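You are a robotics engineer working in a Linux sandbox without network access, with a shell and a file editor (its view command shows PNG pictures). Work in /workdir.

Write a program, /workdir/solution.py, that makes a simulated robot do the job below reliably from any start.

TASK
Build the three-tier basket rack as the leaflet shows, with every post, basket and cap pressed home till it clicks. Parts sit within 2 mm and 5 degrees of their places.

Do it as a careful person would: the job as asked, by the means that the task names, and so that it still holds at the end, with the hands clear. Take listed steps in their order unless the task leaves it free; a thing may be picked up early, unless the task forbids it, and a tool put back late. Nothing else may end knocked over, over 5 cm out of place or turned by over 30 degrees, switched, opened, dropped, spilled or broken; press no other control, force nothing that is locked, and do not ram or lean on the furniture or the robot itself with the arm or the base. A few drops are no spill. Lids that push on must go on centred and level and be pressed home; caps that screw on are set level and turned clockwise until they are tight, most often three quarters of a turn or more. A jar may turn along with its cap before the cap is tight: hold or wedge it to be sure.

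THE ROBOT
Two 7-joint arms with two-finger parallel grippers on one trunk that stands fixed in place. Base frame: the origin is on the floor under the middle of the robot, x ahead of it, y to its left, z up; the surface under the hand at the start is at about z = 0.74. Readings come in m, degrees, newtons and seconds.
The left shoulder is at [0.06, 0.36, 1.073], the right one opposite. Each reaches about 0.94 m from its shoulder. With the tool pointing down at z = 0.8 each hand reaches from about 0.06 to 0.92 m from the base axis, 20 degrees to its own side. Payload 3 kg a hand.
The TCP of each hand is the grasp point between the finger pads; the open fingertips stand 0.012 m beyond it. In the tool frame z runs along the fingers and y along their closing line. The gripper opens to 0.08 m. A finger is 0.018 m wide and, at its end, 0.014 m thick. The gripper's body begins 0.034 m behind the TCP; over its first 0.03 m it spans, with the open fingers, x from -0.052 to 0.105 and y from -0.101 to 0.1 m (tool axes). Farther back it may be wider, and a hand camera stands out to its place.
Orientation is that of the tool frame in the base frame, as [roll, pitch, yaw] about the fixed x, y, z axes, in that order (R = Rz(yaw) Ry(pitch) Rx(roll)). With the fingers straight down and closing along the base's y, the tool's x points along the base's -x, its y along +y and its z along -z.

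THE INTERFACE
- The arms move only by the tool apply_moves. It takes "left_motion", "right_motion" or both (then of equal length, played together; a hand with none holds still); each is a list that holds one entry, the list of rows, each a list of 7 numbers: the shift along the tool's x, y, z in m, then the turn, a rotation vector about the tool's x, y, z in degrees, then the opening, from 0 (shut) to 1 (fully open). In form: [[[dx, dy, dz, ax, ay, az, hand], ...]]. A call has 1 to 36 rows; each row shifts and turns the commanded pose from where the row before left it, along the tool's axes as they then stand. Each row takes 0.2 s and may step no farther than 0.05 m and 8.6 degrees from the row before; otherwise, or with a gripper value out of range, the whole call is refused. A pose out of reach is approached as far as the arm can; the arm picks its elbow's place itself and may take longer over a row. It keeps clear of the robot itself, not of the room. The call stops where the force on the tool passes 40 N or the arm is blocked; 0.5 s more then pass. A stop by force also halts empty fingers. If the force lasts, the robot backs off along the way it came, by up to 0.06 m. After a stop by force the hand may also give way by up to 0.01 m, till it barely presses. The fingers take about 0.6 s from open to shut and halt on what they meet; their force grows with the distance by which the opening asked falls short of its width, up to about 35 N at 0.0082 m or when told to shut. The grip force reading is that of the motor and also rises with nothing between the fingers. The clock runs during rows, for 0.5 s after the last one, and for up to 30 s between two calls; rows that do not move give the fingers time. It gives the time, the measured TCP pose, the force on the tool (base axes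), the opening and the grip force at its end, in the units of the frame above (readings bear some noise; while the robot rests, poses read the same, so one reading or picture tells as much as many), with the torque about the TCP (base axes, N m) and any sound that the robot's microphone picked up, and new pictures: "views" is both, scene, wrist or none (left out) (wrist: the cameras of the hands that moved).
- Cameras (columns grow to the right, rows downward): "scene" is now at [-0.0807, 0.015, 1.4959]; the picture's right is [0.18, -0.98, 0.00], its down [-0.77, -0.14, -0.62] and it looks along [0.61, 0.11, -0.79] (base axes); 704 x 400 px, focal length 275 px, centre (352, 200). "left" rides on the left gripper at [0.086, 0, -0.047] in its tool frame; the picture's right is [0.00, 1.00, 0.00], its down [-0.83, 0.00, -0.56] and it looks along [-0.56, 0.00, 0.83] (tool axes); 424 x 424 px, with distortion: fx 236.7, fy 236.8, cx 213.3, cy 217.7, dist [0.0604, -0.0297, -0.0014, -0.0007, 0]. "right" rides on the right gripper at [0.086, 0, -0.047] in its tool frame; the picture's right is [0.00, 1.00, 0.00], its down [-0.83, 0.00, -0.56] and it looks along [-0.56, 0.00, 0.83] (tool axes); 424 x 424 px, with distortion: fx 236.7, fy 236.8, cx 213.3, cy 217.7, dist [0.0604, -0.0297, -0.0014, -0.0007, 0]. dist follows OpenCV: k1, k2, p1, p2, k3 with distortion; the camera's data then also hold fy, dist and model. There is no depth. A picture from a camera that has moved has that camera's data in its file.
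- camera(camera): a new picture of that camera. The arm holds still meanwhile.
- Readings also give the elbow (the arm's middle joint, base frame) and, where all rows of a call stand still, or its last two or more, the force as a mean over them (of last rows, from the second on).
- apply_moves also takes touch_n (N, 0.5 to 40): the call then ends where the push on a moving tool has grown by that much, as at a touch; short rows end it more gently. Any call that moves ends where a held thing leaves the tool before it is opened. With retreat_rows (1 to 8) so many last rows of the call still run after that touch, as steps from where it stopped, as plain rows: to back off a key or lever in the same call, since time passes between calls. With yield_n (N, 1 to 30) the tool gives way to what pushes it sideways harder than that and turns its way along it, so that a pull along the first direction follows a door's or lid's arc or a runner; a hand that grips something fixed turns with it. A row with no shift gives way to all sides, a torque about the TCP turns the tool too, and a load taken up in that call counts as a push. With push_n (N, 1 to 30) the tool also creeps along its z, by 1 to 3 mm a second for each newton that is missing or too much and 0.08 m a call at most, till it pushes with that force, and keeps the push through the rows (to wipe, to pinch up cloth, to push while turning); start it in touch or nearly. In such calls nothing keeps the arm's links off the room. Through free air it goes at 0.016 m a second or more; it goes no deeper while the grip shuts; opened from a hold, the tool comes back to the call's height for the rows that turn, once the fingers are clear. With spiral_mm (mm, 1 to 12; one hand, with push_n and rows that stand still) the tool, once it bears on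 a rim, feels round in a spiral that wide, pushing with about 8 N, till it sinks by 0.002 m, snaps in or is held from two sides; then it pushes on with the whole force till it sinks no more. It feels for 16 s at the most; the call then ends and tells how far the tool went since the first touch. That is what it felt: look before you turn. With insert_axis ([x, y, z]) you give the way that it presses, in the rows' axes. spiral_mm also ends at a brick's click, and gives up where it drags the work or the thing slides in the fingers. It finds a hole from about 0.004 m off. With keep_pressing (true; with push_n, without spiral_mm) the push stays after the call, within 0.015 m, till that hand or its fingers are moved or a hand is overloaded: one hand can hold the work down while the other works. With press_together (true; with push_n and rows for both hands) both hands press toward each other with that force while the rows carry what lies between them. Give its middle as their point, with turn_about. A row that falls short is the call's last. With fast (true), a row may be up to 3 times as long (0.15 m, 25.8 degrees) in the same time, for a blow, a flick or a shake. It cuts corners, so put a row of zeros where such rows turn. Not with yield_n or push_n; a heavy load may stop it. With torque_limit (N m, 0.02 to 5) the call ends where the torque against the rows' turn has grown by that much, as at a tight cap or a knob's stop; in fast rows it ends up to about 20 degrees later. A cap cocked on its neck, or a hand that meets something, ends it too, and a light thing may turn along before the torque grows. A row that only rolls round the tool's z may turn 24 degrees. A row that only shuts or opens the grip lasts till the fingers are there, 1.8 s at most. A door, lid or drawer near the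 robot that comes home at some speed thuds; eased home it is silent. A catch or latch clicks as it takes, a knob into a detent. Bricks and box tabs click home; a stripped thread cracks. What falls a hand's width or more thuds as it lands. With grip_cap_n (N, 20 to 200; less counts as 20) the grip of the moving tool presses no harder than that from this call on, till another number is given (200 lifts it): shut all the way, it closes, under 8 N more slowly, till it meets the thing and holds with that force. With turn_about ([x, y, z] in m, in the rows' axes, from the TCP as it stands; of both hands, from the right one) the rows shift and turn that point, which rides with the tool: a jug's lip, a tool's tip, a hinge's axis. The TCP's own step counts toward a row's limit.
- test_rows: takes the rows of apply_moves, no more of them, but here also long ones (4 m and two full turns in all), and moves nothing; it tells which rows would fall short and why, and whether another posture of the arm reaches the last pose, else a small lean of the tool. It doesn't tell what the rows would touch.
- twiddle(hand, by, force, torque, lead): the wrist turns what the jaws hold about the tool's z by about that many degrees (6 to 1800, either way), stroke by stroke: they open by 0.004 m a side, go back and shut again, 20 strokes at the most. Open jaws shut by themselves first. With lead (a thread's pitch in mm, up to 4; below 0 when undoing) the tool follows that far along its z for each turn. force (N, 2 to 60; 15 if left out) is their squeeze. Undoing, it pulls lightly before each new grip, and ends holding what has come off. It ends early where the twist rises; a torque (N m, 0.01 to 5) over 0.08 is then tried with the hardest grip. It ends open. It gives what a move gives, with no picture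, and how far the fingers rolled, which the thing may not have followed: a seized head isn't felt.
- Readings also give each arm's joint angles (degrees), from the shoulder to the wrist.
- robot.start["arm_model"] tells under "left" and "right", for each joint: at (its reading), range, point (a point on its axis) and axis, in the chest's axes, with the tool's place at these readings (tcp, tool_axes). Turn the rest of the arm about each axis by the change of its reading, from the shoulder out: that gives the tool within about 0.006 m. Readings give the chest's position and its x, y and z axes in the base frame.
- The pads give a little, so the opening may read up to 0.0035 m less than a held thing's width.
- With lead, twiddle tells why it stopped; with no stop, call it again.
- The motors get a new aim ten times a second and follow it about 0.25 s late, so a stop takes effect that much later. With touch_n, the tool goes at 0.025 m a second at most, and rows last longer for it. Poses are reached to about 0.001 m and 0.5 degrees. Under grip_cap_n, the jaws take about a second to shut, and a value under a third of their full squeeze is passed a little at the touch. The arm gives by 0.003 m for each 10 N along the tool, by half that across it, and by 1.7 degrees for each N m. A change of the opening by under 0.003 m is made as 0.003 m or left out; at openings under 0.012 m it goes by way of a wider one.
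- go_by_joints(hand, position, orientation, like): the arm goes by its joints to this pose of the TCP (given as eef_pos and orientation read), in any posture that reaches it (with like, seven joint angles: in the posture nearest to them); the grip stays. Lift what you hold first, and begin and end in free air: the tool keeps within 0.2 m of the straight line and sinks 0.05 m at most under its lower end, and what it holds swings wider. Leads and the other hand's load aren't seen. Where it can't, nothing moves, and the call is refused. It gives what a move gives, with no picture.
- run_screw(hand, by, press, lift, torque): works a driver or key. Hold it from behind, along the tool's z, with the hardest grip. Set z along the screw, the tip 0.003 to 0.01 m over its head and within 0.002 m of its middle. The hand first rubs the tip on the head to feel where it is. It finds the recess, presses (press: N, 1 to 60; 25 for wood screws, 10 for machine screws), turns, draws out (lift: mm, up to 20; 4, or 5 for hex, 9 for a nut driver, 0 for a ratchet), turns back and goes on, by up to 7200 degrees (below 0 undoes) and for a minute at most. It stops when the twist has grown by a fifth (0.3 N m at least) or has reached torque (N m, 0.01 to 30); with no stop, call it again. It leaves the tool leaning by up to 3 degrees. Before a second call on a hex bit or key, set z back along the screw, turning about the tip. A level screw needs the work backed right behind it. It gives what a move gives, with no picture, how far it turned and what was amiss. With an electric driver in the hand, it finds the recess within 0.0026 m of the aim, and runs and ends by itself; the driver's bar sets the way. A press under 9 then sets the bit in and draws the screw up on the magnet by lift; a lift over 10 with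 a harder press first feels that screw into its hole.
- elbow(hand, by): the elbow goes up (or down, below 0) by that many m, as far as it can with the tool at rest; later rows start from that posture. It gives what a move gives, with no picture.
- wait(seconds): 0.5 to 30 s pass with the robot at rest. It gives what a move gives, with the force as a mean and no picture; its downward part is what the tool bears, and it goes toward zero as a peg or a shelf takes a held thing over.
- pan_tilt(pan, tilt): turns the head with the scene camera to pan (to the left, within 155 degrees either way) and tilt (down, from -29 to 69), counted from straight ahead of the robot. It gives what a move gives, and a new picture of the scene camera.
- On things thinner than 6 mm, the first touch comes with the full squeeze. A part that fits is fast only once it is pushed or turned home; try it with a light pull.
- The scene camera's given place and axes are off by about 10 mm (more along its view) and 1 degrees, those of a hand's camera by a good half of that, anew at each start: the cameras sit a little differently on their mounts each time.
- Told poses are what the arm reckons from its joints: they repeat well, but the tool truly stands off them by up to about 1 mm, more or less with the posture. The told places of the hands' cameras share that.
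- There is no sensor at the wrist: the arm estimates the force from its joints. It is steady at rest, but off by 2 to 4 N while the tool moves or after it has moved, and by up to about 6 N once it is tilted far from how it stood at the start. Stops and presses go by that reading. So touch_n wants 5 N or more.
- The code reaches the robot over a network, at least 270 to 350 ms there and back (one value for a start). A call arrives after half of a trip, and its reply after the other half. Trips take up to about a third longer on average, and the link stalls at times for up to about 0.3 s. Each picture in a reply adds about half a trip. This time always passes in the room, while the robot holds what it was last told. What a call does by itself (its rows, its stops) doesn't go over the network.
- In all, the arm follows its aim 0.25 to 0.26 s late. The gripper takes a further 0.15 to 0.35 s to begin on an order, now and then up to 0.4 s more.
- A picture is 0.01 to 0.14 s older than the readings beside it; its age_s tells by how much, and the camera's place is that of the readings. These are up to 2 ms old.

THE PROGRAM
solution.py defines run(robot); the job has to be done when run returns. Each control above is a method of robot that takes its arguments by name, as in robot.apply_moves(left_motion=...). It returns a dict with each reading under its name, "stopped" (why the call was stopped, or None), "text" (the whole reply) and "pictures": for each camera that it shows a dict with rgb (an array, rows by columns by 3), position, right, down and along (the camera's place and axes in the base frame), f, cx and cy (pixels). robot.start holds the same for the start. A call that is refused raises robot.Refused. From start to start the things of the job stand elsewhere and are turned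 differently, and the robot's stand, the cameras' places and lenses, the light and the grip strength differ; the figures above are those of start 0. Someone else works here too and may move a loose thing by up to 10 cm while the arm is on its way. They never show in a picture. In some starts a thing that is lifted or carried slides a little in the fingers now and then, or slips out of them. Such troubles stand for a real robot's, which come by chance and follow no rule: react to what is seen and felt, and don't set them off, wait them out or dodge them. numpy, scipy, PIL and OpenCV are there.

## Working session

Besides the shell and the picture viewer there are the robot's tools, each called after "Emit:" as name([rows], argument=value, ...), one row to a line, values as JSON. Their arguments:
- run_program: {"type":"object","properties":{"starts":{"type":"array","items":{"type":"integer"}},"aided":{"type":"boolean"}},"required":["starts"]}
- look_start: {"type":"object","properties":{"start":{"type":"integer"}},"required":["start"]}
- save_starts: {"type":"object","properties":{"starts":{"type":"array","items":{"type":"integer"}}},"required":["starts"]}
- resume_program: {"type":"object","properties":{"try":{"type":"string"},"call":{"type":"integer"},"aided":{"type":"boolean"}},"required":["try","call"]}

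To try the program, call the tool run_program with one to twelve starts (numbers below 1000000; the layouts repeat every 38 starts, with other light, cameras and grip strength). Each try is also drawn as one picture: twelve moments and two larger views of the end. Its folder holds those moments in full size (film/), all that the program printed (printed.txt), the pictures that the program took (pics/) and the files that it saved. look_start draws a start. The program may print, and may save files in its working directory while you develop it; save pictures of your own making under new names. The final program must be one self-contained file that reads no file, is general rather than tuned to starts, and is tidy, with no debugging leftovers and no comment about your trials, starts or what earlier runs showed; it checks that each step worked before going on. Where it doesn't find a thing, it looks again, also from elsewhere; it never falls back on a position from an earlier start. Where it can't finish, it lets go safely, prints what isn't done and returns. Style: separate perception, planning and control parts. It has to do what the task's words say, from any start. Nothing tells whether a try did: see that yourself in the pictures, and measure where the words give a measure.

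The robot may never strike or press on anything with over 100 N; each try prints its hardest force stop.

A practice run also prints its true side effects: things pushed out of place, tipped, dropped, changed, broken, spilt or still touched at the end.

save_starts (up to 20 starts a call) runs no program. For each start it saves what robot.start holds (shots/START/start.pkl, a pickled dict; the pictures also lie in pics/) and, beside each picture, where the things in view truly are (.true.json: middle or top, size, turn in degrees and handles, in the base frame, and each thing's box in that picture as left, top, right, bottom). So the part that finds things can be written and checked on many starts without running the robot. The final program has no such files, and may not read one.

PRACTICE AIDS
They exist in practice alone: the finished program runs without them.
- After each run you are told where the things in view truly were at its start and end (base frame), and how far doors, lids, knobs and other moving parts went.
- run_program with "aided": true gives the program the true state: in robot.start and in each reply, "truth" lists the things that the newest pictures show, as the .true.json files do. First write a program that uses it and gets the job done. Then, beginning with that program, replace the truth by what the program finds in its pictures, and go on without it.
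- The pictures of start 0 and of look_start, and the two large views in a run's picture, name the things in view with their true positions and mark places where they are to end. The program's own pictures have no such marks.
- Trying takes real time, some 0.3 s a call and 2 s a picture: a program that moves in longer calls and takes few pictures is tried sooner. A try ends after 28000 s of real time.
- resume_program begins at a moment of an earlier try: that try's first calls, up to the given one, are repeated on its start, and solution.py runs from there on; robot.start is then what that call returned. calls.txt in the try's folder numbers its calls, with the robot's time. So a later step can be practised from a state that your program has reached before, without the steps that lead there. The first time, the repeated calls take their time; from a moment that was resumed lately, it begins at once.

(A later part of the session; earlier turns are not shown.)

Emit:
run_program(starts=[114,118,120,121,123,130,133,134,137,139,145,148])

```text
start 114: the program ran to its end; ended at 1012 s after 510 calls; force stops 0; side effects: none; picture: runs/036_start114/film.png
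truly, at the start (base frame, m): footed blue basket middle [0.523, 0.118, 0.767], turned 6.0 degrees; white basket divider middle [0.436, 0.405, 0.774], turned -90.0 degrees; white basket divider middle [0.447, -0.202, 0.774], turned -91.0 degrees; pink basket middle [0.614, 0.348, 0.772], turned 96.0 degrees; yellow basket middle [0.666, -0.257, 0.772], turned 142.0 degrees; grey post middle [0.494, 0.495, 0.793], turned 90.0 degrees; grey post middle [0.494, 0.435, 0.793], turned 90.0 degrees; grey post middle [0.494, 0.375, 0.793], turned 90.0 degrees; grey post middle [0.494, 0.315, 0.793], turned 90.0 degrees; grey post middle [0.507, -0.113, 0.793], turned 89.0 degrees; grey post middle [0.505, -0.173, 0.793], turned 89.0 degrees; grey post middle [0.504, -0.233, 0.793], turned 89.0 degrees; grey post middle [0.503, -0.293, 0.793], turned 89.0 degrees; grey dome cap middle [0.465, 0.575, 0.752], turned -82.0 degrees; grey dome cap middle [0.385, 0.494, 0.752], turned -176.0 degrees; grey dome cap middle [0.389, -0.022, 0.752], turned -16.0 degrees
truly, at the end (base frame, m): footed blue basket middle [0.643, 0.077, 0.767], turned -91.0 degrees; white basket divider middle [0.642, 0.111, 0.952], turned 0.0 degrees; white basket divider middle [0.642, 0.043, 0.952], turned 179.0 degrees; pink basket middle [0.643, 0.077, 0.859], turned 89.0 degrees; yellow basket middle [0.643, 0.077, 0.947], turned -91.0 degrees; grey post middle [0.582, 0.182, 0.914], turned 70.0 degrees; grey post middle [0.706, 0.18, 0.914], turned 101.0 degrees; grey post middle [0.582, 0.182, 0.826], turned 115.0 degrees; grey post middle [0.704, -0.028, 0.826], turned 152.0 degrees; grey post middle [0.58, -0.026, 0.826], turned 79.0 degrees; grey post middle [0.58, -0.026, 0.914],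 turned 108.0 degrees; grey post middle [0.704, -0.028, 0.914], turned 153.0 degrees; grey dome cap middle [0.58, -0.026, 0.972], turned 175.0 degrees; grey dome cap middle [0.706, 0.18, 0.972], turned -166.0 degrees; grey dome cap middle [0.704, -0.028, 0.972], turned 4.0 degrees; grey dome cap middle [0.582, 0.182, 0.972], turned -75.0 degrees
Trying again: the cap does not go into its socket.
The rack is built.

start 118: the program ran to its end; ended at 1206 s after 648 calls; force stops 2, the hardest at 58 N; side effects: none; picture: runs/036_start118/film.png
truly, at the start (base frame, m): footed blue basket middle [0.459, -0.002, 0.767], turned -1.0 degrees; white basket divider middle [0.332, 0.255, 0.774], turned -90.0 degrees; white basket divider middle [0.332, -0.355, 0.774], turned -90.0 degrees; pink basket middle [0.529, 0.289, 0.772], turned 94.0 degrees; yellow basket middle [0.561, -0.229, 0.772], turned -79.0 degrees; grey post middle [0.39, 0.345, 0.793], turned 90.0 degrees; grey post middle [0.39, 0.285, 0.793], turned 90.0 degrees; grey post middle [0.39, 0.225, 0.793], turned 90.0 degrees; grey post middle [0.39, 0.165, 0.793], turned 90.0 degrees; grey post middle [0.39, -0.265, 0.793], turned 90.0 degrees; grey post middle [0.39, -0.325, 0.793], turned 90.0 degrees; grey post middle [0.39, -0.385, 0.793], turned 90.0 degrees; grey post middle [0.39, -0.445, 0.793], turned 90.0 degrees; grey dome cap middle [0.347, 0.405, 0.752], turned 3.0 degrees; grey dome cap middle [0.298, 0.108, 0.752], turned 28.0 degrees; grey dome cap middle [0.309, -0.132, 0.752], turned -67.0 degrees
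truly, at the end (base frame, m): footed blue basket middle [0.389, 0.001, 0.813], turned -85.0 degrees; white basket divider middle [0.331, 0.258, 0.774], turned -90.0 degrees; white basket divider middle [0.332, -0.355, 0.774], turned -90.0 degrees; pink basket middle [0.481, 0.009, 0.817], turned -85.0 degrees; yellow basket middle [0.569, 0.016, 0.822], turned -85.0 degrees; grey post middle [0.524, 0.117, 0.882], turned 94.0 degrees; grey post middle [0.436, 0.109, 0.878], turned 96.0 degrees; grey post middle [0.542, -0.091, 0.882], turned 96.0 degrees; grey post middle [0.547, -0.09, 0.758], turned 101.0 degrees; grey post middle [0.454, -0.098, 0.878], turned 98.0 degrees; grey dome cap middle [0.347, 0.405, 0.752], turned 3.0 degrees; grey dome cap middle [0.625, -0.087, 0.751], turned -162.0 degrees; grey dome cap middle [0.527, -0.452, 0.761], turned -65.0 degrees; grey dome cap middle [0.286, -0.463, 0.752], turned -157.0 degrees; yellow basket board middle [0.445, -0.355, 0.751], turned -90.0 degrees; pink basket board middle [0.444, 0.259, 0.751], turned -90.0 degrees
Trying again: the left arm fell short of its goal.
Trying again: the cap is not where it was.
Trying again: the left arm met something on its way.
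Trying again: the rack was not seen.
Trying again: the rack was not seen.
Trying again: the rack was not seen.
Not done: cap, cap, cap, cap, divider, divider.

start 120: the program ran to its end; ended at 1465 s after 747 calls; force stops 0; side effects: rack cap on the floor; picture: runs/036_start120/film.png
truly, at the start (base frame, m): footed blue basket middle [0.672, -0.058, 0.767], turned -162.0 degrees; white basket divider middle [0.482, 0.255, 0.774], turned -90.0 degrees; white basket divider middle [0.482, -0.355, 0.774], turned -90.0 degrees; pink basket middle [0.734, 0.269, 0.772], turned 48.0 degrees; yellow basket middle [0.718, -0.4, 0.772], turned -77.0 degrees; grey post middle [0.54, 0.345, 0.793], turned 90.0 degrees; grey post middle [0.54, 0.285, 0.793], turned 90.0 degrees; grey post middle [0.54, 0.225, 0.793], turned 90.0 degrees; grey post middle [0.54, 0.165, 0.793], turned 90.0 degrees; grey post middle [0.54, -0.265, 0.793], turned 90.0 degrees; grey post middle [0.54, -0.325, 0.793], turned 90.0 degrees; grey post middle [0.54, -0.385, 0.793], turned 90.0 degrees; grey post middle [0.54, -0.445, 0.793], turned 90.0 degrees; grey dome cap middle [0.437, 0.13, 0.752], turned 9.0 degrees; grey dome cap middle [0.424, 0.221, 0.753], turned -128.0 degrees; grey dome cap middle [0.461, -0.122, 0.752], turned -170.0 degrees
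truly, at the end (base frame, m): footed blue basket middle [0.635, -0.081, 0.767], turned -91.0 degrees; white basket divider middle [0.482, 0.255, 0.774], turned -90.0 degrees; white basket divider middle [0.482, -0.355, 0.774], turned -90.0 degrees; pink basket middle [0.635, -0.081, 0.859], turned 89.0 degrees; yellow basket middle [0.635, -0.081, 0.947], turned -91.0 degrees; grey post middle [0.575, 0.024, 0.914], turned 68.0 degrees; grey post middle [0.575, 0.024, 0.826], turned 114.0 degrees; grey post middle [0.699, 0.022, 0.826], turned 114.0 degrees; grey post middle [0.694, -0.186, 0.826], turned 154.0 degrees; grey post middle [0.57, -0.183, 0.914], turned 109.0 degrees; grey post middle [0.694, -0.186, 0.914], turned 154.0 degrees; grey post middle [0.57, -0.183, 0.826], turned 109.0 degrees; grey dome cap middle [0.699, 0.022, 0.972], turned -42.0 degrees; grey dome cap middle [0.694, -0.186, 0.972], turned -150.0 degrees; grey dome cap middle [0.57, -0.183, 0.972], turned 7.0 degrees; yellow basket board middle [0.595, -0.355, 0.751], turned -90.0 degrees
Trying again: the blue basket slipped out of the fingers.
Trying again: the cap is not where it was.
solution.py:2236: UserWarning: Gimbal lock detected. Setting third angle to zero since it is not possible to uniquely determine all angles.
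  arm.move(*plan_route(self.world, arm.name, arm.aim, goal, arm.opening, arm.load, pivot), pivot=pivot)
Trying again: the cap slipped out of the fingers.
Trying again: no cap was found.
Trying again: no cap was found.
Trying again: no cap was found.
Not done: cap, divider, divider.

start 121: the program ran to its end; ended at 1369 s after 700 calls; force stops 0; side effects: rack post on the floor; picture: runs/036_start121/film.png
truly, at the start (base frame, m): footed blue basket middle [0.651, 0.057, 0.767], turned -136.0 degrees; white basket divider middle [0.59, 0.363, 0.774], turned -93.0 degrees; white basket divider middle [0.603, -0.268, 0.774], turned -94.0 degrees; pink basket middle [0.833, 0.316, 0.772], turned -164.0 degrees; yellow basket middle [0.825, -0.313, 0.772], turned 78.0 degrees; grey post middle [0.653, 0.45, 0.793], turned 87.0 degrees; grey post middle [0.65, 0.39, 0.793], turned 87.0 degrees; grey post middle [0.646, 0.33, 0.793], turned 87.0 degrees; grey post middle [0.643, 0.27, 0.793], turned 87.0 degrees; grey post middle [0.666, -0.181, 0.793], turned 86.0 degrees; grey post middle [0.662, -0.241, 0.793], turned 86.0 degrees; grey post middle [0.659, -0.301, 0.793], turned 86.0 degrees; grey post middle [0.655, -0.361, 0.793], turned 86.0 degrees; grey dome cap middle [0.537, 0.495, 0.752], turned 167.0 degrees; grey dome cap middle [0.677, 0.506, 0.751], turned -1.0 degrees; grey dome cap middle [0.672, -0.103, 0.752], turned -4.0 degrees
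truly, at the end (base frame, m): footed blue basket middle [0.604, 0.079, 0.767], turned 90.0 degrees; white basket divider middle [0.59, 0.363, 0.774], turned -93.0 degrees; white basket divider middle [0.603, -0.268, 0.774], turned -93.0 degrees; pink basket middle [0.604, 0.079, 0.859], turned -90.0 degrees; yellow basket middle [0.826, -0.314, 0.772], turned 79.0 degrees; grey post middle [0.666, 0.183, 0.914], turned 36.0 degrees; grey post middle [0.542, 0.183, 0.914], turned 67.0 degrees; grey post middle [0.542, 0.183, 0.826], turned 111.0 degrees; grey post middle [0.666, 0.183, 0.826], turned 36.0 degrees; grey post middle [0.666, -0.025, 0.826], turned 76.0 degrees; grey post middle [0.311, -0.048, 0.009], turned -161.0 degrees; grey post middle [0.666, -0.025, 0.914], turned 76.0 degrees; grey post middle [0.542, -0.025, 0.826], turned 77.0 degrees; grey dome cap middle [0.537, 0.495, 0.752], turned 167.0 degrees; grey dome cap middle [0.677, 0.506, 0.751], turned -1.0 degrees; grey dome cap middle [0.736, -0.241, 0.761], turned 146.0 degrees
Trying again: the post slipped out of the fingers.
Trying again: no post was found.
Trying again: no post was found.
Trying again: no post was found.
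Trying again: no post was found.
Not done: post, yellow, cap, cap, cap, cap, divider, divider.

start 123: the program ran to its end; ended at 833 s after 428 calls; force stops 0; side effects: none; picture: runs/036_start123/film.png
truly, at the start (base frame, m): footed blue basket middle [0.693, -0.01, 0.767], turned -86.0 degrees; white basket divider middle [0.527, 0.309, 0.774], turned -99.0 degrees; white basket divider middle [0.532, -0.305, 0.774], turned -90.0 degrees; pink basket middle [0.748, 0.302, 0.772], turned -74.0 degrees; yellow basket middle [0.789, -0.312, 0.772], turned -167.0 degrees; grey post middle [0.598, 0.389, 0.793], turned 81.0 degrees; grey post middle [0.589, 0.329, 0.793], turned 81.0 degrees; grey post middle [0.58, 0.27, 0.793], turned 81.0 degrees; grey post middle [0.571, 0.211, 0.793], turned 81.0 degrees; grey post middle [0.59, -0.215, 0.793], turned 90.0 degrees; grey post middle [0.59, -0.275, 0.793], turned 90.0 degrees; grey post middle [0.59, -0.335, 0.793], turned 90.0 degrees; grey post middle [0.59, -0.395, 0.793], turned 90.0 degrees; grey dome cap middle [0.597, 0.422, 0.761], turned 77.0 degrees; grey dome cap middle [0.496, 0.178, 0.761], turned 66.0 degrees; grey dome cap middle [0.513, -0.04, 0.752], turned -41.0 degrees
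truly, at the end (base frame, m): footed blue basket middle [0.686, 0.008, 0.767], turned -91.0 degrees; white basket divider middle [0.685, 0.042, 0.952], turned 0.0 degrees; white basket divider middle [0.687, -0.026, 0.952], turned 180.0 degrees; pink basket middle [0.686, 0.008, 0.859], turned -91.0 degrees; yellow basket middle [0.686, 0.008, 0.947], turned -91.0 degrees; grey post middle [0.749, 0.111, 0.914], turned 61.0 degrees; grey post middle [0.625, 0.113, 0.826], turned 31.0 degrees; grey post middle [0.625, 0.113, 0.914], turned 60.0 degrees; grey post middle [0.747, -0.097, 0.826], turned 154.0 degrees; grey post middle [0.623, -0.095, 0.914], turned 109.0 degrees; grey post middle [0.747, -0.097, 0.914], turned 154.0 degrees; grey post middle [0.623, -0.095, 0.826], turned 110.0 degrees; grey dome cap middle [0.625, 0.113, 0.972], turned -34.0 degrees; grey dome cap middle [0.749, 0.111, 0.972], turned -13.0 degrees; grey dome cap middle [0.747, -0.097, 0.972], turned -20.0 degrees; grey dome cap middle [0.623, -0.095, 0.972], turned -22.0 degrees
The rack is built.

start 130: the program ran to its end; ended at 1132 s after 780 calls; force stops 0; side effects: none; picture: runs/036_start130/film.png
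truly, at the start (base frame, m): footed blue basket middle [0.567, 0.096, 0.767], turned 44.0 degrees; white basket divider middle [0.389, 0.422, 0.774], turned -92.0 degrees; white basket divider middle [0.382, -0.205, 0.774], turned -90.0 degrees; pink basket middle [0.636, 0.38, 0.772], turned -171.0 degrees; yellow basket middle [0.616, -0.193, 0.772], turned -86.0 degrees; grey post middle [0.45, 0.51, 0.793], turned 88.0 degrees; grey post middle [0.448, 0.45, 0.793], turned 88.0 degrees; grey post middle [0.446, 0.39, 0.793], turned 88.0 degrees; grey post middle [0.443, 0.33, 0.793], turned 88.0 degrees; grey post middle [0.44, -0.115, 0.793], turned 90.0 degrees; grey post middle [0.44, -0.175, 0.793], turned 90.0 degrees; grey post middle [0.44, -0.235, 0.793], turned 90.0 degrees; grey post middle [0.44, -0.295, 0.793], turned 90.0 degrees; grey dome cap middle [0.338, 0.361, 0.752], turned -160.0 degrees; grey dome cap middle [0.34, 0.491, 0.751], turned 154.0 degrees; grey dome cap middle [0.376, 0.105, 0.752], turned -5.0 degrees
truly, at the end (base frame, m): footed blue basket middle [0.545, 0.11, 0.767], turned -90.0 degrees; white basket divider middle [0.389, 0.422, 0.774], turned -92.0 degrees; white basket divider middle [0.382, -0.205, 0.774], turned -90.0 degrees; pink basket middle [0.547, 0.111, 0.869], turned 89.0 degrees; yellow basket middle [0.616, -0.193, 0.772], turned -86.0 degrees; grey post middle [0.45, 0.51, 0.793], turned 88.0 degrees; grey post middle [0.483, 0.214, 0.826], turned 113.0 degrees; grey post middle [0.446, 0.39, 0.793], turned 88.0 degrees; grey post middle [0.607, 0.214, 0.826], turned 38.0 degrees; grey post middle [0.608, 0.006, 0.826], turned 110.0 degrees; grey post middle [0.44, -0.175, 0.793], turned 90.0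 degrees; grey post middle [0.44, -0.235, 0.793], turned 90.0 degrees; grey post middle [0.484, 0.006, 0.826], turned 140.0 degrees; grey dome cap middle [0.338, 0.361, 0.752], turned -160.0 degrees; grey dome cap middle [0.34, 0.491, 0.751], turned 154.0 degrees; grey dome cap middle [0.376, 0.105, 0.752], turned -5.0 degrees
Not done: pink, post, post, post, post, yellow, cap, cap, cap, cap, divider, divider.

start 133: the program ran to its end; ended at 1471 s after 751 calls; force stops 0; side effects: none; picture: runs/036_start133/film.png
truly, at the start (base frame, m): footed blue basket middle [0.633, 0.071, 0.767], turned -172.0 degrees; white basket divider middle [0.546, 0.357, 0.774], turned -92.0 degrees; white basket divider middle [0.532, -0.255, 0.774], turned -90.0 degrees; pink basket middle [0.781, 0.327, 0.772], turned 113.0 degrees; yellow basket middle [0.736, -0.285, 0.772], turned 64.0 degrees; grey post middle [0.608, 0.445, 0.793], turned 88.0 degrees; grey post middle [0.605, 0.385, 0.793], turned 88.0 degrees; grey post middle [0.602, 0.325, 0.793], turned 88.0 degrees; grey post middle [0.6, 0.265, 0.793], turned 88.0 degrees; grey post middle [0.59, -0.165, 0.793], turned 90.0 degrees; grey post middle [0.59, -0.225, 0.793], turned 90.0 degrees; grey post middle [0.59, -0.285, 0.793], turned 90.0 degrees; grey post middle [0.59, -0.345, 0.793], turned 90.0 degrees; grey dome cap middle [0.615, 0.525, 0.752], turned -61.0 degrees; grey dome cap middle [0.582, 0.226, 0.761], turned 169.0 degrees; grey dome cap middle [0.603, -0.106, 0.752], turned -150.0 degrees
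truly, at the end (base frame, m): footed blue basket middle [0.54, 0.059, 0.767], turned 95.0 degrees; white basket divider middle [0.546, 0.357, 0.774], turned -92.0 degrees; white basket divider middle [0.532, -0.255, 0.774], turned -90.0 degrees; pink basket middle [0.54, 0.059, 0.859], turned 95.0 degrees; yellow basket middle [0.54, 0.059, 0.947], turned 95.0 degrees; grey post middle [0.469, 0.156, 0.914], turned 73.0 degrees; grey post middle [0.469, 0.156, 0.826], turned 117.0 degrees; grey post middle [0.592, 0.168, 0.826], turned 42.0 degrees; grey post middle [0.611, -0.039, 0.826], turned 161.0 degrees; grey post middle [0.488, -0.051, 0.914], turned 115.0 degrees; grey post middle [0.488, -0.051, 0.826], turned 161.0 degrees; grey dome cap middle [0.469, 0.156, 0.972], turned 77.0 degrees; grey dome cap middle [0.727, 0.338, 0.76], turned 34.0 degrees; grey dome cap middle [0.611, -0.039, 0.972], turned 175.0 degrees; grey dome cap middle [0.488, -0.051, 0.972], turned 86.0 degrees
Trying again: the cap is not where it was.
solution.py:2236: UserWarning: Gimbal lock detected. Setting third angle to zero since it is not possible to uniquely determine all angles.
  arm.move(*plan_route(self.world, arm.name, arm.aim, goal, arm.opening, arm.load, pivot), pivot=pivot)
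Trying again: the cap does not stay in place.
Trying again: the cap does not stay in place.
Trying again: the cap is not where it was.
Trying again: the cap is not where it was.
Trying again: the cap is not where it was.
Not done: cap, divider, divider.

start 134: the program ran to its end; ended at 994 s after 516 calls; force stops 0; side effects: none; picture: runs/036_start134/film.png
truly, at the start (base frame, m): footed blue basket middle [0.778, -0.001, 0.767], turned 100.0 degrees; white basket divider middle [0.605, 0.299, 0.774], turned -90.0 degrees; white basket divider middle [0.572, -0.296, 0.774], turned -93.0 degrees; pink basket middle [0.837, 0.295, 0.772], turned -98.0 degrees; yellow basket middle [0.809, -0.321, 0.772], turned -51.0 degrees; grey post middle [0.663, 0.389, 0.793], turned 90.0 degrees; grey post middle [0.663, 0.329, 0.793], turned 90.0 degrees; grey post middle [0.663, 0.269, 0.793], turned 90.0 degrees; grey post middle [0.664, 0.209, 0.793], turned 90.0 degrees; grey post middle [0.635, -0.21, 0.793], turned 87.0 degrees; grey post middle [0.631, -0.27, 0.793], turned 87.0 degrees; grey post middle [0.628, -0.33, 0.793], turned 87.0 degrees; grey post middle [0.624, -0.39, 0.793], turned 87.0 degrees; grey dome cap middle [0.588, 0.426, 0.761], turned 11.0 degrees; grey dome cap middle [0.637, 0.17, 0.761], turned 32.0 degrees; grey dome cap middle [0.537, -0.103, 0.752], turned 55.0 degrees
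truly, at the end (base frame, m): footed blue basket middle [0.604, 0.007, 0.767], turned 86.0 degrees; white basket divider middle [0.607, 0.041, 0.952], turned -4.0 degrees; pink basket middle [0.604, 0.007, 0.859], turned -94.0 degrees; yellow basket middle [0.604, 0.007, 0.947], turned -94.0 degrees; grey post middle [0.55, 0.115, 0.914], turned 66.0 degrees; grey post middle [0.55, 0.115, 0.826], turned 111.0 degrees; grey post middle [0.673, 0.106, 0.914], turned 66.0 degrees; grey post middle [0.658, -0.101, 0.826], turned 72.0 degrees; grey post middle [0.534, -0.092, 0.826], turned 72.0 degrees; grey post middle [0.534, -0.092, 0.914], turned 102.0 degrees; grey post middle [0.658, -0.101, 0.914], turned 72.0 degrees; grey dome cap middle [0.55, 0.115, 0.972], turned 32.0 degrees; grey dome cap middle [0.673, 0.106, 0.972], turned 129.0 degrees; grey dome cap middle [0.534, -0.092, 0.972], turned 138.0 degrees
Trying again: the cap does not go into its socket.
The rack is built.

start 137: the program ran to its end; ended at 1070 s after 539 calls; force stops 0; side effects: none; picture: runs/036_start137/film.png
truly, at the start (base frame, m): footed blue basket middle [0.705, 0.075, 0.767], turned -13.0 degrees; white basket divider middle [0.655, 0.347, 0.774], turned -87.0 degrees; white basket divider middle [0.63, -0.262, 0.774], turned -91.0 degrees; pink basket middle [0.855, 0.332, 0.772], turned 92.0 degrees; yellow basket middle [0.89, -0.23, 0.772], turned 2.0 degrees; grey post middle [0.708, 0.439, 0.793], turned 93.0 degrees; grey post middle [0.711, 0.38, 0.793], turned 93.0 degrees; grey post middle [0.715, 0.32, 0.793], turned 93.0 degrees; grey post middle [0.718, 0.26, 0.793], turned 93.0 degrees; grey post middle [0.689, -0.173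, 0.793], turned 89.0 degrees; grey post middle [0.688, -0.233, 0.793], turned 89.0 degrees; grey post middle [0.687, -0.293, 0.793], turned 89.0 degrees; grey post middle [0.686, -0.353, 0.793], turned 89.0 degrees; grey dome cap middle [0.589, 0.478, 0.752], turned 130.0 degrees; grey dome cap middle [0.587, 0.364, 0.752], turned 161.0 degrees; grey dome cap middle [0.666, -0.06, 0.752], turned 41.0 degrees
truly, at the end (base frame, m): footed blue basket middle [0.655, 0.047, 0.767], turned -91.0 degrees; white basket divider middle [0.656, 0.081, 0.952], turned -1.0 degrees; white basket divider middle [0.655, 0.013, 0.952], turned 179.0 degrees; pink basket middle [0.655, 0.047, 0.859], turned 89.0 degrees; yellow basket middle [0.655, 0.047, 0.947], turned -91.0 degrees; grey post middle [0.595, 0.152, 0.914], turned 72.0 degrees; grey post middle [0.719, 0.15, 0.914], turned 117.0 degrees; grey post middle [0.595, 0.152, 0.826], turned 102.0 degrees; grey post middle [0.715, -0.058, 0.826], turned 153.0 degrees; grey post middle [0.591, -0.056, 0.914], turned 106.0 degrees; grey post middle [0.715, -0.058, 0.914], turned 153.0 degrees; grey post middle [0.591, -0.056, 0.826], turned 153.0 degrees; grey dome cap middle [0.719, 0.15, 0.972], turned 105.0 degrees; grey dome cap middle [0.595, 0.152, 0.972], turned 140.0 degrees; grey dome cap middle [0.715, -0.058, 0.972], turned 104.0 degrees; grey dome cap middle [0.591, -0.056, 0.972], turned -154.0 degrees
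Trying again: the cap slipped out of the fingers.
Trying again: the fingers missed the cap.
The rack is built.

start 139: the program ran to its end; ended at 1028 s after 541 calls; force stops 0; side effects: none; picture: runs/036_start139/film.png
truly, at the start (base frame, m): footed blue basket middle [0.61, 0.025, 0.767], turned -161.0 degrees; white basket divider middle [0.561, 0.364, 0.774], turned -96.0 degrees; white basket divider middle [0.538, -0.261, 0.774], turned -88.0 degrees; pink basket middle [0.775, 0.32, 0.772], turned -55.0 degrees; yellow basket middle [0.779, -0.303, 0.772], turned -11.0 degrees; grey post middle [0.628, 0.448, 0.793], turned 84.0 degrees; grey post middle [0.622, 0.388, 0.793], turned 84.0 degrees; grey post middle [0.616, 0.328, 0.793], turned 84.0 degrees; grey post middle [0.61, 0.268, 0.793], turned 84.0 degrees; grey post middle [0.593, -0.169, 0.793], turned 92.0 degrees; grey post middle [0.595, -0.229, 0.793], turned 92.0 degrees; grey post middle [0.597, -0.289, 0.793], turned 92.0 degrees; grey post middle [0.599, -0.349, 0.793], turned 92.0 degrees; grey dome cap middle [0.485, 0.453, 0.752], turned 59.0 degrees; grey dome cap middle [0.467, -0.156, 0.752], turned 171.0 degrees; grey dome cap middle [0.489, -0.303, 0.752], turned 103.0 degrees
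truly, at the end (base frame, m): footed blue basket middle [0.565, 0.042, 0.767], turned 90.0 degrees; white basket divider middle [0.564, 0.076, 0.952], turned 1.0 degrees; white basket divider middle [0.565, 0.008, 0.952], turned -180.0 degrees; pink basket middle [0.565, 0.042, 0.859], turned -90.0 degrees; yellow basket middle [0.565, 0.042, 0.947], turned -90.0 degrees; grey post middle [0.503, 0.146, 0.914], turned 63.0 degrees; grey post middle [0.627, 0.146, 0.914], turned 35.0 degrees; grey post middle [0.503, 0.146, 0.826], turned 35.0 degrees; grey post middle [0.628, -0.062, 0.826], turned 142.0 degrees; grey post middle [0.504, -0.062, 0.826], turned 142.0 degrees; grey post middle [0.504, -0.062, 0.914], turned 112.0 degrees; grey post middle [0.628, -0.062, 0.914], turned 157.0 degrees; grey dome cap middle [0.628, -0.062, 0.972], turned -44.0 degrees; grey dome cap middle [0.627, 0.146, 0.972], turned 39.0 degrees; grey dome cap middle [0.503, 0.146, 0.972], turned 95.0 degrees; grey dome cap middle [0.504, -0.062, 0.972], turned -178.0 degrees
The rack is built.

start 145: the program ran to its end; ended at 997 s after 486 calls; force stops 0; side effects: none; picture: runs/036_start145/film.png
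truly, at the start (base frame, m): footed blue basket middle [0.611, 0.004, 0.767], turned 59.0 degrees; white basket divider middle [0.545, 0.312, 0.774], turned -94.0 degrees; white basket divider middle [0.534, -0.295, 0.774], turned -98.0 degrees; pink basket middle [0.74, 0.336, 0.772], turned -97.0 degrees; yellow basket middle [0.731, -0.305, 0.772], turned 77.0 degrees; grey post middle [0.609, 0.398, 0.793], turned 86.0 degrees; grey post middle [0.605, 0.339, 0.793], turned 86.0 degrees; grey post middle [0.601, 0.279, 0.793], turned 86.0 degrees; grey post middle [0.597, 0.219, 0.793], turned 86.0 degrees; grey post middle [0.605, -0.214, 0.793], turned 82.0 degrees; grey post middle [0.596, -0.273, 0.793], turned 82.0 degrees; grey post middle [0.587, -0.333, 0.793], turned 82.0 degrees; grey post middle [0.578, -0.392, 0.793], turned 82.0 degrees; grey dome cap middle [0.493, 0.399, 0.753], turned 46.0 degrees; grey dome cap middle [0.489, 0.344, 0.752], turned -177.0 degrees; grey dome cap middle [0.525, -0.185, 0.761], turned 0.0 degrees
truly, at the end (base frame, m): footed blue basket middle [0.547, 0.002, 0.767], turned 90.0 degrees; white basket divider middle [0.548, 0.036, 0.952], turned 0.0 degrees; white basket divider middle [0.548, -0.032, 0.952], turned -180.0 degrees; pink basket middle [0.547, 0.002, 0.859], turned 90.0 degrees; yellow basket middle [0.547, 0.002, 0.947], turned 90.0 degrees; grey post middle [0.485, 0.106, 0.914], turned 67.0 degrees; grey post middle [0.485, 0.106, 0.826], turned 110.0 degrees; grey post middle [0.609, 0.106, 0.914], turned 66.0 degrees; grey post middle [0.609, -0.102, 0.826], turned 71.0 degrees; grey post middle [0.485, -0.102, 0.914], turned 102.0 degrees; grey post middle [0.609, -0.102, 0.914], turned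 72.0 degrees; grey post middle [0.485, -0.102, 0.826], turned 72.0 degrees; grey dome cap middle [0.485, 0.106, 0.972], turned -145.0 degrees; grey dome cap middle [0.609, 0.106, 0.972], turned 103.0 degrees; grey dome cap middle [0.609, -0.102, 0.972], turned 50.0 degrees; grey dome cap middle [0.485, -0.102, 0.972], turned 6.0 degrees
The rack is built.

start 148: the program ran to its end; ended at 1011 s after 509 calls; force stops 0; side effects: none; picture: runs/036_start148/film.png
truly, at the start (base frame, m): footed blue basket middle [0.805, 0.056, 0.767], turned -173.0 degrees; white basket divider middle [0.639, 0.377, 0.774], turned -93.0 degrees; white basket divider middle [0.636, -0.248, 0.774], turned -91.0 degrees; pink basket middle [0.858, 0.295, 0.772], turned 174.0 degrees; yellow basket middle [0.877, -0.212, 0.772], turned -46.0 degrees; grey post middle [0.701, 0.464, 0.793], turned 87.0 degrees; grey post middle [0.698, 0.404, 0.793], turned 87.0 degrees; grey post middle [0.695, 0.344, 0.793], turned 87.0 degrees; grey post middle [0.692, 0.284, 0.793], turned 87.0 degrees; grey post middle [0.695, -0.159, 0.793], turned 89.0 degrees; grey post middle [0.695, -0.219, 0.793], turned 89.0 degrees; grey post middle [0.694, -0.279, 0.793], turned 89.0 degrees; grey post middle [0.693, -0.339, 0.793], turned 89.0 degrees; grey dome cap middle [0.585, 0.46, 0.752], turned 126.0 degrees; grey dome cap middle [0.634, 0.207, 0.752], turned 120.0 degrees; grey dome cap middle [0.619, -0.036, 0.752], turned -116.0 degrees
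truly, at the end (base frame, m): footed blue basket middle [0.648, 0.063, 0.767], turned 87.0 degrees; white basket divider middle [0.651, 0.097, 0.952], turned -2.0 degrees; white basket divider middle [0.647, 0.029, 0.952], turned 178.0 degrees; pink basket middle [0.648, 0.063, 0.859], turned -93.0 degrees; yellow basket middle [0.648, 0.063, 0.947], turned -93.0 degrees; grey post middle [0.591, 0.17, 0.914], turned 63.0 degrees; grey post middle [0.715, 0.164, 0.914], turned 34.0 degrees; grey post middle [0.591, 0.17, 0.826], turned 34.0 degrees; grey post middle [0.705, -0.044, 0.826], turned 151.0 degrees; grey post middle [0.705, -0.044, 0.914], turned 151.0 degrees; grey post middle [0.582, -0.038, 0.914], turned 107.0 degrees; grey post middle [0.582, -0.038, 0.826], turned 151.0 degrees; grey dome cap middle [0.715, 0.164, 0.972], turned 119.0 degrees; grey dome cap middle [0.581, -0.038, 0.972], turned 77.0 degrees; grey dome cap middle [0.705, -0.044, 0.972], turned -10.0 degrees; grey dome cap middle [0.591, 0.17, 0.972], turned -109.0 degrees
The rack is built.
```

```bash
cd /workdir/runs; echo 130; grep -n "fit pink" 036_start130/log.txt; awk '/fit pink/{f=1} f' 036_start130/log.txt | head -30 | cut -c1-170; echo 118;  grep -n -B12 -A14 "fell short" 036_start118/log.txt | cut -c1-190
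```

```text
130
84:  329 fit pink left
  329 fit pink left
  335    peek 0.093 0.244 0.03 [-0.152  0.001  0.158]
  335    held (-0.3 -60.7 43.1 | -168.5 -0.1 179.9)
  335    rack (544.6 110.7 751.6 | 0.0 0.0 -90.2)
  342    poke (0.1 1.0 9.1 | 0.1 -0.4 -0.4) [-0.4, -0.4, 2.1]
  351    poke (-0.1 0.2 5.8 | -0.4 0.3 -0.2) [-0.7, 0.4, 0.4]
  360    rack not seen
  362    rack (545.7 112.1 847.5 | 0.0 0.0 -91.0)
  364    rack not seen
  366    rack (545.8 112.4 847.7 | 0.0 0.0 -91.0)
  369    rack not seen
  371    rack (545.9 112.4 847.6 | 0.0 0.0 -91.0)
  374    rack not seen
  377    rack (545.7 112.3 847.9 | 0.0 0.0 -91.0)
  379    rack not seen
  381    rack (545.7 112.5 847.8 | 0.0 0.0 -91.0)
  385    rack not seen
  387    rack (545.9 112.3 847.7 | 0.0 0.0 -91.0)
  390    rack not seen
  392    rack (545.8 112.4 847.8 | 0.0 0.0 -91.0)
  396    rack not seen
  398    rack (545.7 112.3 847.6 | 0.0 0.0 -91.0)
  400    rack not seen
  402    rack (545.8 112.2 847.5 | 0.0 0.0 -91.0)
  405    rack not seen
  407    rack (545.8 112.4 848.1 | 0.0 0.0 -91.0)
  410    rack not seen
  412    rack (545.8 112.3 847.9 | 0.0 0.0 -91.0)
  415    rack not seen
  418    rack (545.9 112.3 847.7 | 0.0 0.0 -91.0)
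118
54-  405    spots [0.45]
55-  420    cap fits [(0.37, 1, 0.7535), (0.44, 1, 0.7536), (0.32, 179, 0.778), (0.51, 0, 0.74), (0.51, 0, 0.7397), (0.27, 180, 0.7632), (0.47, 91, 0.7517), (0.46, 133, 0.7596), (0.42, 66, 0
56-  420    spot [0.351 0.066 0.74 ] None
57-  434    spots []
58-  434 stock {'post': 8, 'cap': 3, 'divider': 2, 'blue': 1, 'pink': 1, 'yellow': 1}
59-  434 site cost 2.9290000000000003
60-  434 site (351.0 -46.5 750.0 | 0.0 0.0 90.0)
61-  434 pick cap (297.8 108.7 740.1 | 0.2 -0.5 -0.0)
62-  434    grasp left set down 4.62 [  0. -18.   0.] 0.068
63-  439    follow 0.93 (298.1 109.4 740.0 | 0.4 -0.5 -0.0)
64-  439    locate cap (297.8 108.7 740.1 | 0.2 -0.5 -0.0) -> (298.1 109.4 740.0 | 0.4 -0.5 -0.0)
65-  440    off 33.8 0.3 (286.8 109.2 797.7 | 180.0 18.0 180.0) [73.7, 1.3, -31.3, 163.0, -78.5, 11.6, 119.0]
66:  440 TROUBLE the left arm fell short of its goal
67-  442 site cost 2.9290000000000003
68-  442 site (351.0 -46.5 750.0 | 0.0 0.0 90.0)
69-  442 pick cap (298.1 109.4 740.0 | 0.4 -0.5 -0.0)
70-  442    grasp left set down 4.65 [  0. -18.   0.] 0.068
71-  447    follow 0.89 (298.0 109.5 740.0 | 0.6 -0.7 -0.0)
72-  447    locate cap (298.1 109.4 740.0 | 0.4 -0.5 -0.0) -> (298.0 109.5 740.0 | 0.6 -0.7 -0.0)
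73-  454    grip cap 0.0204 [-0.8, 1.2, -0.1]
74-  456    slide -0.0
75-  456    held 0.87 (6.8 0.0 22.7 | 180.0 -17.1 180.0) -> (6.5 0.5 22.7 | -180.0 -17.3 180.0)
76-  456 put aside left (645.0 75.0 740.0 | 0.0 -0.0 -120.0) [-120.  -17.    0.]
77-  466    elbow left 0.07 -> 0.04 [-7. 19. 32.]
78-  471    elbow left 0.07 -> 0.04 [ 7. 44. 17.]
79-  474    down at (0.5 0.2 -0.0 | -0.0 -0.0 -0.1)
80-  478 site cost 2.229
```

```bash
cd /workdir/runs; echo 121; grep -n -B14 -A3 "post slipped" 036_start121/log.txt | cut -c1-170; echo 120;  grep -n -B32 -A3 "cap slipped" 036_start120/log.txt | cut -c1-190
```

```text
121
131-  487 fit post right
132-  493    slide -1.0
133-  493    held 0.71 (-0.4 0.0 75.7 | 180.0 -0.0 180.0) -> (-1.4 -0.0 75.7 | -179.6 -0.1 180.0)
134-  493    rack (603.6 79.1 839.5 | 0.0 0.0 90.1)
135-  499    poke (-0.1 -0.6 1.4 | -0.2 -0.0 0.2) [-0.4, -0.6, 0.6]
136-  502    heard snap
137-  502    press 20 (666.3 -25.0 946.0 | -179.4 0.4 -160.0) 0.0161
138-  506 pick post (661.0 -242.0 749.0 | 0.0 0.0 0.0)
139-  506    grasp right fit 0.06 [0. 0. 0.] 0.179
140-  509    locate post (661.0 -242.0 749.0 | 0.0 0.0 0.0) -> (671.9 -242.3 749.0 | -0.2 0.1 -0.0)
141-  516    grip post 0.0156 [0.6, -1.2, 0.6]
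142-  517 fit post right
143-  521    heard thud
144-  521    STOP stopped in row 4 (right hand): the held thing left the tool; the commanded pose is now the measured one (575.2 -78.8 983.5 | -180.0 0.0 -164.6) 0.0
145:  521 TROUBLE the post slipped out of the fingers
146-  533    off 2.3 0.4 (714.0 418.0 1120.0 | 180.0 0.0 180.0) [1.7, 18.5, -7.8, 86.8, 2.6, 75.3, -6.4]
147-  560    off 2.1 0.4 (714.0 -42.0 1120.0 | 180.0 0.0 180.0) [21.9, 35.4, 6.5, 60.7, -3.6, 84.2, 27.2]
148-  560    posts [0.07, 0.41, 0.17]
120
260-  994    grip cap 0.0203 [-0.7, 0.1, 2.2]
261-  996    slide 0.0
262-  996    held 0.8 (12.6 0.0 0.4 | 0.0 -66.4 0.0) -> (9.8 -0.3 -0.1 | -0.7 -64.4 0.6)
263-  996 put aside left (672.7 274.0 772.6 | 179.8 22.4 119.7) [-60.  42.  -0.]
264- 1008    down at (-1.3 0.9 1.4 | 0.1 0.3 -0.1)
265- 1011 pick cap (673.5 274.3 772.6 | 179.8 22.1 119.8)
266- 1011    grasp left set down 14.0 [-60.   0.   0.] 0.16
267- 1015    follow 0.37 (674.5 271.0 772.8 | 179.8 21.7 119.8)
268- 1015    locate cap (673.5 274.3 772.6 | 179.8 22.1 119.8) -> False
269- 1015 TROUBLE the cap is not where it was
270- 1051    posts [0.3, 0.17, 0.09]
271- 1051    spots [0.84, 0.33, 0.31]
272- 1051 survey {'post': 0, 'cap': 0, 'divider': 2, 'blue': 0, 'pink': 0, 'yellow': 0} table 0.7397 edge 0.399
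273- 1061    off 2.1 0.3 (671.0 284.3 850.7 | 180.0 0.0 120.0) [1.8, 29.3, 5.3, 112.6, -4.3, 38.1, -50.0]
274- 1064    cap fits [(1.5, 1, 0.749), (1.58, 0, 0.7484), (1.81, 179, 0.7733), (1.17, 70, 0.7567), (1.13, 72, 0.7565), (1.25, 137, 0.769), (1.24, 70, 0.7556), (1.22, 138, 0.769)]
275- 1064    spot [0.681 0.267 0.749] ('cap', '(676.4 267.8 773.3 | -179.7 -0.5 -0.0)')
276- 1064 stock {'post': 0, 'cap': 1, 'divider': 2, 'blue': 0, 'pink': 0, 'yellow': 0}
277- 1064 pick cap (676.4 267.8 773.3 | -179.7 -0.5 -0.0)
278- 1064    grasp left hand over 10.0 [0. 0. 0.] 0.162
279- 1067    follow 0.84 (676.7 267.5 773.2 | -179.4 -0.8 -0.0)
280- 1067    locate cap (676.4 267.8 773.3 | -179.7 -0.5 -0.0) -> (676.7 267.5 773.2 | -179.4 -0.8 -0.0)
281- 1074    grip cap 0.0129 [0.5, -1.1, 1.5]
282- 1076 hand over
283- 1084    slide -1.0
284- 1084    held 0.93 (-0.2 0.0 4.4 | 0.0 -0.6 0.0) -> (-1.4 0.1 4.3 | -0.0 -0.7 0.0)
285- 1091    off 2.4 0.2 (500.0 -140.0 1149.7 | -90.0 -90.0 0.0) [-3.4, -9.3, 5.1, 140.2, 91.8, 89.3, 49.1]
286- 1098    grip cap 0.0203 [3.4, -1.0, 1.7]
287- 1103    slide -2.0
288- 1103    held 0.99 (-1.2 0.0 23.2 | 180.0 -0.1 180.0) -> (-2.0 -0.6 23.2 | 179.8 -0.0 -180.0)
289- 1103 put aside right (645.0 -390.0 748.7 | -0.2 -0.0 30.0) [30. -0. -0.]
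290- 1112    heard thud, thud
291- 1112    STOP stopped in row 3 (right hand): the held thing left the tool; the commanded pose is now the measured one (511.7 -161.4 1071.4 | -178.6 -82.3 99.3) 0.0
292: 1112 TROUBLE the cap slipped out of the fingers
293- 1114    heard thud, thud
294- 1149    posts [0.26, 0.14, 0.17]
295- 1149    spots [0.35, 0.33, 0.33]
```

```bash
cd /workdir/runs; echo 118; grep -v "cap fits\|   slide\|   held\|follow" 036_start118/log.txt | awk '$1>=985' | cut -c1-200 | head -70; echo; head -52 036_start118/log.txt | grep -c " spot "; echo 133; grep -v "cap fits\|   slide\|   held" 036_start133/log.txt | awk '/cap does not stay/{c++} {a[NR]=$0} c==1&&!d{for(i=NR-22;i<NR;i++)print a[i]; d=1} d' | cut -c1-170 | head -60
```

```text
118
  985    elbow right -0.13 -> -0.08 [ 18. -34.  22.]
  987    posts [0.25, 0.23, 0.13]
  987    spots [0.99, 0.98, 0.97, 0.89]
  987 survey {'post': 0, 'cap': 0, 'divider': 2, 'blue': 0, 'pink': 0, 'yellow': 0} table 0.74 edge 0.246
 1001    spot [0.348 0.408 0.74 ] ('cap', '(346.3 406.1 739.6 | 1.1 -0.8 -0.0)')
 1012    spot [0.651 0.021 0.74 ] ('cap', '(645.6 21.1 739.6 | 0.3 -0.4 -0.0)')
 1019    elbow left 0.05 -> 0.05 [  8. -36. -14.]
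 1026    spot [ 0.528 -0.456  0.749] ('cap', '(526.1 -451.2 749.9 | -0.3 -0.6 0.0)')
 1035    spot [ 0.285 -0.465  0.74 ] None
 1048    elbow right -0.17 -> -0.05 [ 23. -22.  25.]
 1048    off 2.0 0.3 (331.5 -49.6 1029.5 | 180.0 0.0 160.0) [23.0, -22.3, 25.4, 146.7, 11.3, 54.3, 60.0]
 1051    spots []
 1060    spots [0.4, 0.38]
 1073    spots []
 1078    elbow right 0.06 -> 0.06 [ 29. -33. -17.]
 1081    elbow right 0.08 -> 0.05 [  8. -36. -12.]
 1084    elbow right 0.06 -> 0.06 [ -2. -32. -18.]
 1084    off 2.6 0.2 (420.0 -506.5 1120.0 | 180.0 0.0 180.0) [-1.6, -32.2, -17.5, 141.1, -10.1, 70.2, -13.1]
 1094    spots []
 1100    elbow left 0.08 -> 0.05 [  6. -36. -12.]
 1104    off 2.2 0.2 (297.5 -168.4 1022.0 | 180.0 0.0 180.0) [20.2, -44.0, 19.2, 163.7, 15.3, 59.6, 26.5]
 1110    spots [0.49]
 1125    spot [ 0.249 -0.168  0.74 ] None
 1125 stock {'post': 0, 'cap': 3, 'divider': 2, 'blue': 0, 'pink': 0, 'yellow': 0}
 1125 pick cap (645.6 21.1 739.6 | 0.3 -0.4 -0.0)
 1125    grasp left fit -0.06 [0. 0. 0.] 0.108
 1131    STOP stopped in row 7 (left hand): the force on the tool passed its limit at 48 N (the readings are from after the stop); the commanded pose is now the measured one (320.4 -101.1 923.5 | -178
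 1131    TEXT ['stops so far: 1, the hardest at 48 N']
 1131 TROUBLE the left arm met something on its way
 1133    TEXT ['stops so far: 1, the hardest at 48 N']
 1133 pick cap (645.6 21.1 739.6 | 0.3 -0.4 -0.0)
 1133    grasp left fit -0.06 [0. 0. 0.] 0.108
 1137    TEXT ['stops so far: 1, the hardest at 48 N']
 1139    TEXT ['stops so far: 1, the hardest at 48 N']
 1139    off 4.5 0.3 (645.4 20.9 833.1 | 180.0 0.0 180.0) [22.1, 40.6, 9.1, 96.9, -8.4, 43.4, 35.0]
 1139    locate cap (645.6 21.1 739.6 | 0.3 -0.4 -0.0) -> (645.3 21.2 739.6 | 0.6 -0.6 -0.0)
 1141    TEXT ['stops so far: 1, the hardest at 48 N']
 1144    TEXT ['stops so far: 1, the hardest at 48 N']
 1146    TEXT ['stops so far: 1, the hardest at 48 N']
 1146    grip cap 0.0204 [-2.8, -0.1, 0.6]
 1147    TEXT ['stops so far: 1, the hardest at 48 N']
 1147 fit cap left
 1150    TEXT ['stops so far: 1, the hardest at 48 N']
 1152    TEXT ['stops so far: 1, the hardest at 48 N']
 1152    off 2.1 0.3 (415.4 46.3 1068.6 | -180.0 -1.0 158.6) [22.6, -12.4, 17.7, 131.8, 5.0, 61.1, 16.0]
 1152    rack not seen
 1155    TEXT ['stops so far: 1, the hardest at 48 N']
 1155    rack not seen
 1158    TEXT ['stops so far: 1, the hardest at 48 N']
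 1158    rack not seen
 1162    TEXT ['stops so far: 1, the hardest at 48 N']
 1162 TROUBLE the rack was not seen
 1162 fit cap left
 1165    TEXT ['stops so far: 1, the hardest at 48 N']
 1165    rack not seen
 1168    TEXT ['stops so far: 1, the hardest at 48 N']
 1168    rack not seen
 1171    TEXT ['stops so far: 1, the hardest at 48 N']
 1171    rack not seen
 1175    TEXT ['stops so far: 1, the hardest at 48 N']
 1175 TROUBLE the rack was not seen
 1175 fit cap left
 1178    TEXT ['stops so far: 1, the hardest at 48 N']
 1178    rack not seen
 1181    TEXT ['stops so far: 1, the hardest at 48 N']
 1181    rack not seen
 1184    TEXT ['stops so far: 1, the hardest at 48 N']
 1184    rack not seen
 1188    TEXT ['stops so far: 1, the hardest at 48 N']
 1188 TROUBLE the rack was not seen

5
133
  910    poke (-0.3 -0.1 10.2 | -0.4 -0.1 -0.3) [0.0, 0.8, 1.6]
  916    poke (0.2 0.2 1.4 | 0.1 0.1 0.3) [1.1, 0.7, 0.1]
  918    heard snap
  918    press 20 (488.2 156.0 983.3 | 179.8 0.1 160.0) 0.0202
  922 pick cap (715.5 533.2 751.1 | -88.0 -29.9 22.2)
  922    grasp left set down 13.88 [-67.  -9.  -0.] 0.109
  928    elbow right 0.07 -> 0.04 [  6. -36. -11.]
  933    follow 1.0 (716.0 533.0 751.0 | -88.0 -29.9 22.0)
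  933    locate cap (715.5 533.2 751.1 | -88.0 -29.9 22.2) -> (716.0 533.0 751.0 | -88.0 -29.9 22.0)
  937    touched at (-0.6 1.4 -21.4 | -0.7 0.2 -0.3)
  939    grasp left set down 16.5 [113.  10.   0.] 0.024
  948    follow 0.92 (714.8 532.6 750.1 | -88.1 -29.9 21.9)
  948    locate cap (716.0 533.0 751.0 | -88.0 -29.9 22.0) -> (714.8 532.6 750.1 | -88.1 -29.9 21.9)
  952    touched at (0.2 -1.6 -23.0 | 0.3 0.0 0.3)
  953    grasp left set down 17.89 [-67.  -9.   0.] 0.11
  962    follow 0.98 (716.3 532.4 750.2 | -88.1 -29.9 21.7)
  962    locate cap (714.8 532.6 750.1 | -88.1 -29.9 21.9) -> (716.3 532.4 750.2 | -88.1 -29.9 21.7)
  967    touched at (0.5 1.3 -21.6 | -0.8 0.1 0.1)
  968    grasp left set down 19.17 [-67.  10.  -0.] 0.101
  971    follow 0.94 (716.5 532.5 750.3 | -88.1 -29.9 21.4)
  971    locate cap (716.3 532.4 750.2 | -88.1 -29.9 21.7) -> (716.5 532.5 750.3 | -88.1 -29.9 21.4)
  975    touched at (-0.0 1.8 -22.4 | -1.0 -0.1 -0.0)
  976 TROUBLE the cap does not stay in place
  998    elbow left 0.06 -> 0.06 [ -3. -31. -18.]
 1011    posts [0.31, 0.26]
 1011    spots [0.97]
 1011 survey {'post': 0, 'cap': 0, 'divider': 2, 'blue': 0, 'pink': 0, 'yellow': 0} table 0.7395 edge 0.44999999999999996
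 1028    spot [0.708 0.546 0.739] ('cap', '(715.7 533.4 751.1 | -88.5 -29.9 22.5)')
 1028 stock {'post': 0, 'cap': 1, 'divider': 2, 'blue': 0, 'pink': 0, 'yellow': 0}
 1028 pick cap (715.7 533.4 751.1 | -88.5 -29.9 22.5)
 1028    grasp left set down 19.5 [-67.  30.  -0.] 0.083
 1033    follow 1.0 (716.6 532.4 751.2 | -88.5 -29.9 22.2)
 1033    locate cap (715.7 533.4 751.1 | -88.5 -29.9 22.5) -> (716.6 532.4 751.2 | -88.5 -29.9 22.2)
 1037    touched at (0.2 1.0 -33.1 | -0.7 -0.1 -0.4)
 1038    grasp left set down 19.66 [113.  -9.   0.] 0.024
 1049    elbow left -0.13 -> -0.02 [-6. 42. -8.]
 1049    follow 0.7 (715.3 531.3 751.2 | -88.6 -29.9 22.3)
 1049    locate cap (716.6 532.4 751.2 | -88.5 -29.9 22.2) -> (715.3 531.3 751.2 | -88.6 -29.9 22.3)
 1053    touched at (-0.3 -0.5 -22.0 | 0.7 0.1 -0.1)
 1054    grasp left set down 20.56 [113.  10.  -0.] 0.024
 1057    follow 0.8 (714.4 533.0 750.1 | -88.6 -29.9 22.2)
 1057    locate cap (715.3 531.3 751.2 | -88.6 -29.9 22.3) -> (714.4 533.0 750.1 | -88.6 -29.9 22.2)
 1061    touched at (0.2 -1.6 -22.1 | 0.9 0.2 -0.2)
 1063    grasp left set down 21.93 [-67.  -9.  -0.] 0.11
 1073    elbow left 0.08 -> 0.02 [-26.  40.   9.]
 1073    follow 1.0 (716.3 532.8 750.7 | -88.6 -29.9 21.9)
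 1073    locate cap (714.4 533.0 750.1 | -88.6 -29.9 22.2) -> (716.3 532.8 750.7 | -88.6 -29.9 21.9)
 1077    touched at (-0.2 0.6 -21.4 | -0.7 0.3 0.1)
 1079 TROUBLE the cap does not stay in place
 1113    posts [0.28, 0.25, 0.07]
 1113    spots [0.97]
 1113 survey {'post': 0, 'cap': 0, 'divider': 2, 'blue': 0, 'pink': 0, 'yellow': 0} table 0.7395 edge 0.44999999999999996
 1123    elbow right 0.05 -> 0.05 [  8. -36. -14.]
 1132    spot [0.708 0.546 0.739] ('cap', '(715.0 532.9 751.2 | -90.4 -10.0 20.1)')
 1132 stock {'post': 0, 'cap': 1, 'divider': 2, 'blue': 0, 'pink': 0, 'yellow': 0}
 1132 pick cap (715.0 532.9 751.2 | -90.4 -10.0 20.1)
 1132    grasp left set down 23.17 [-70.  10.  -0.] 0.103
 1137    follow 0.98 (716.0 532.7 751.7 | -90.4 -10.0 20.3)
 1137    locate cap (715.0 532.9 751.2 | -90.4 -10.0 20.1) -> (716.0 532.7 751.7 | -90.4 -10.0 20.3)
 1142    touched at (-0.0 1.3 -22.4 | -0.8 -0.1 0.2)
```

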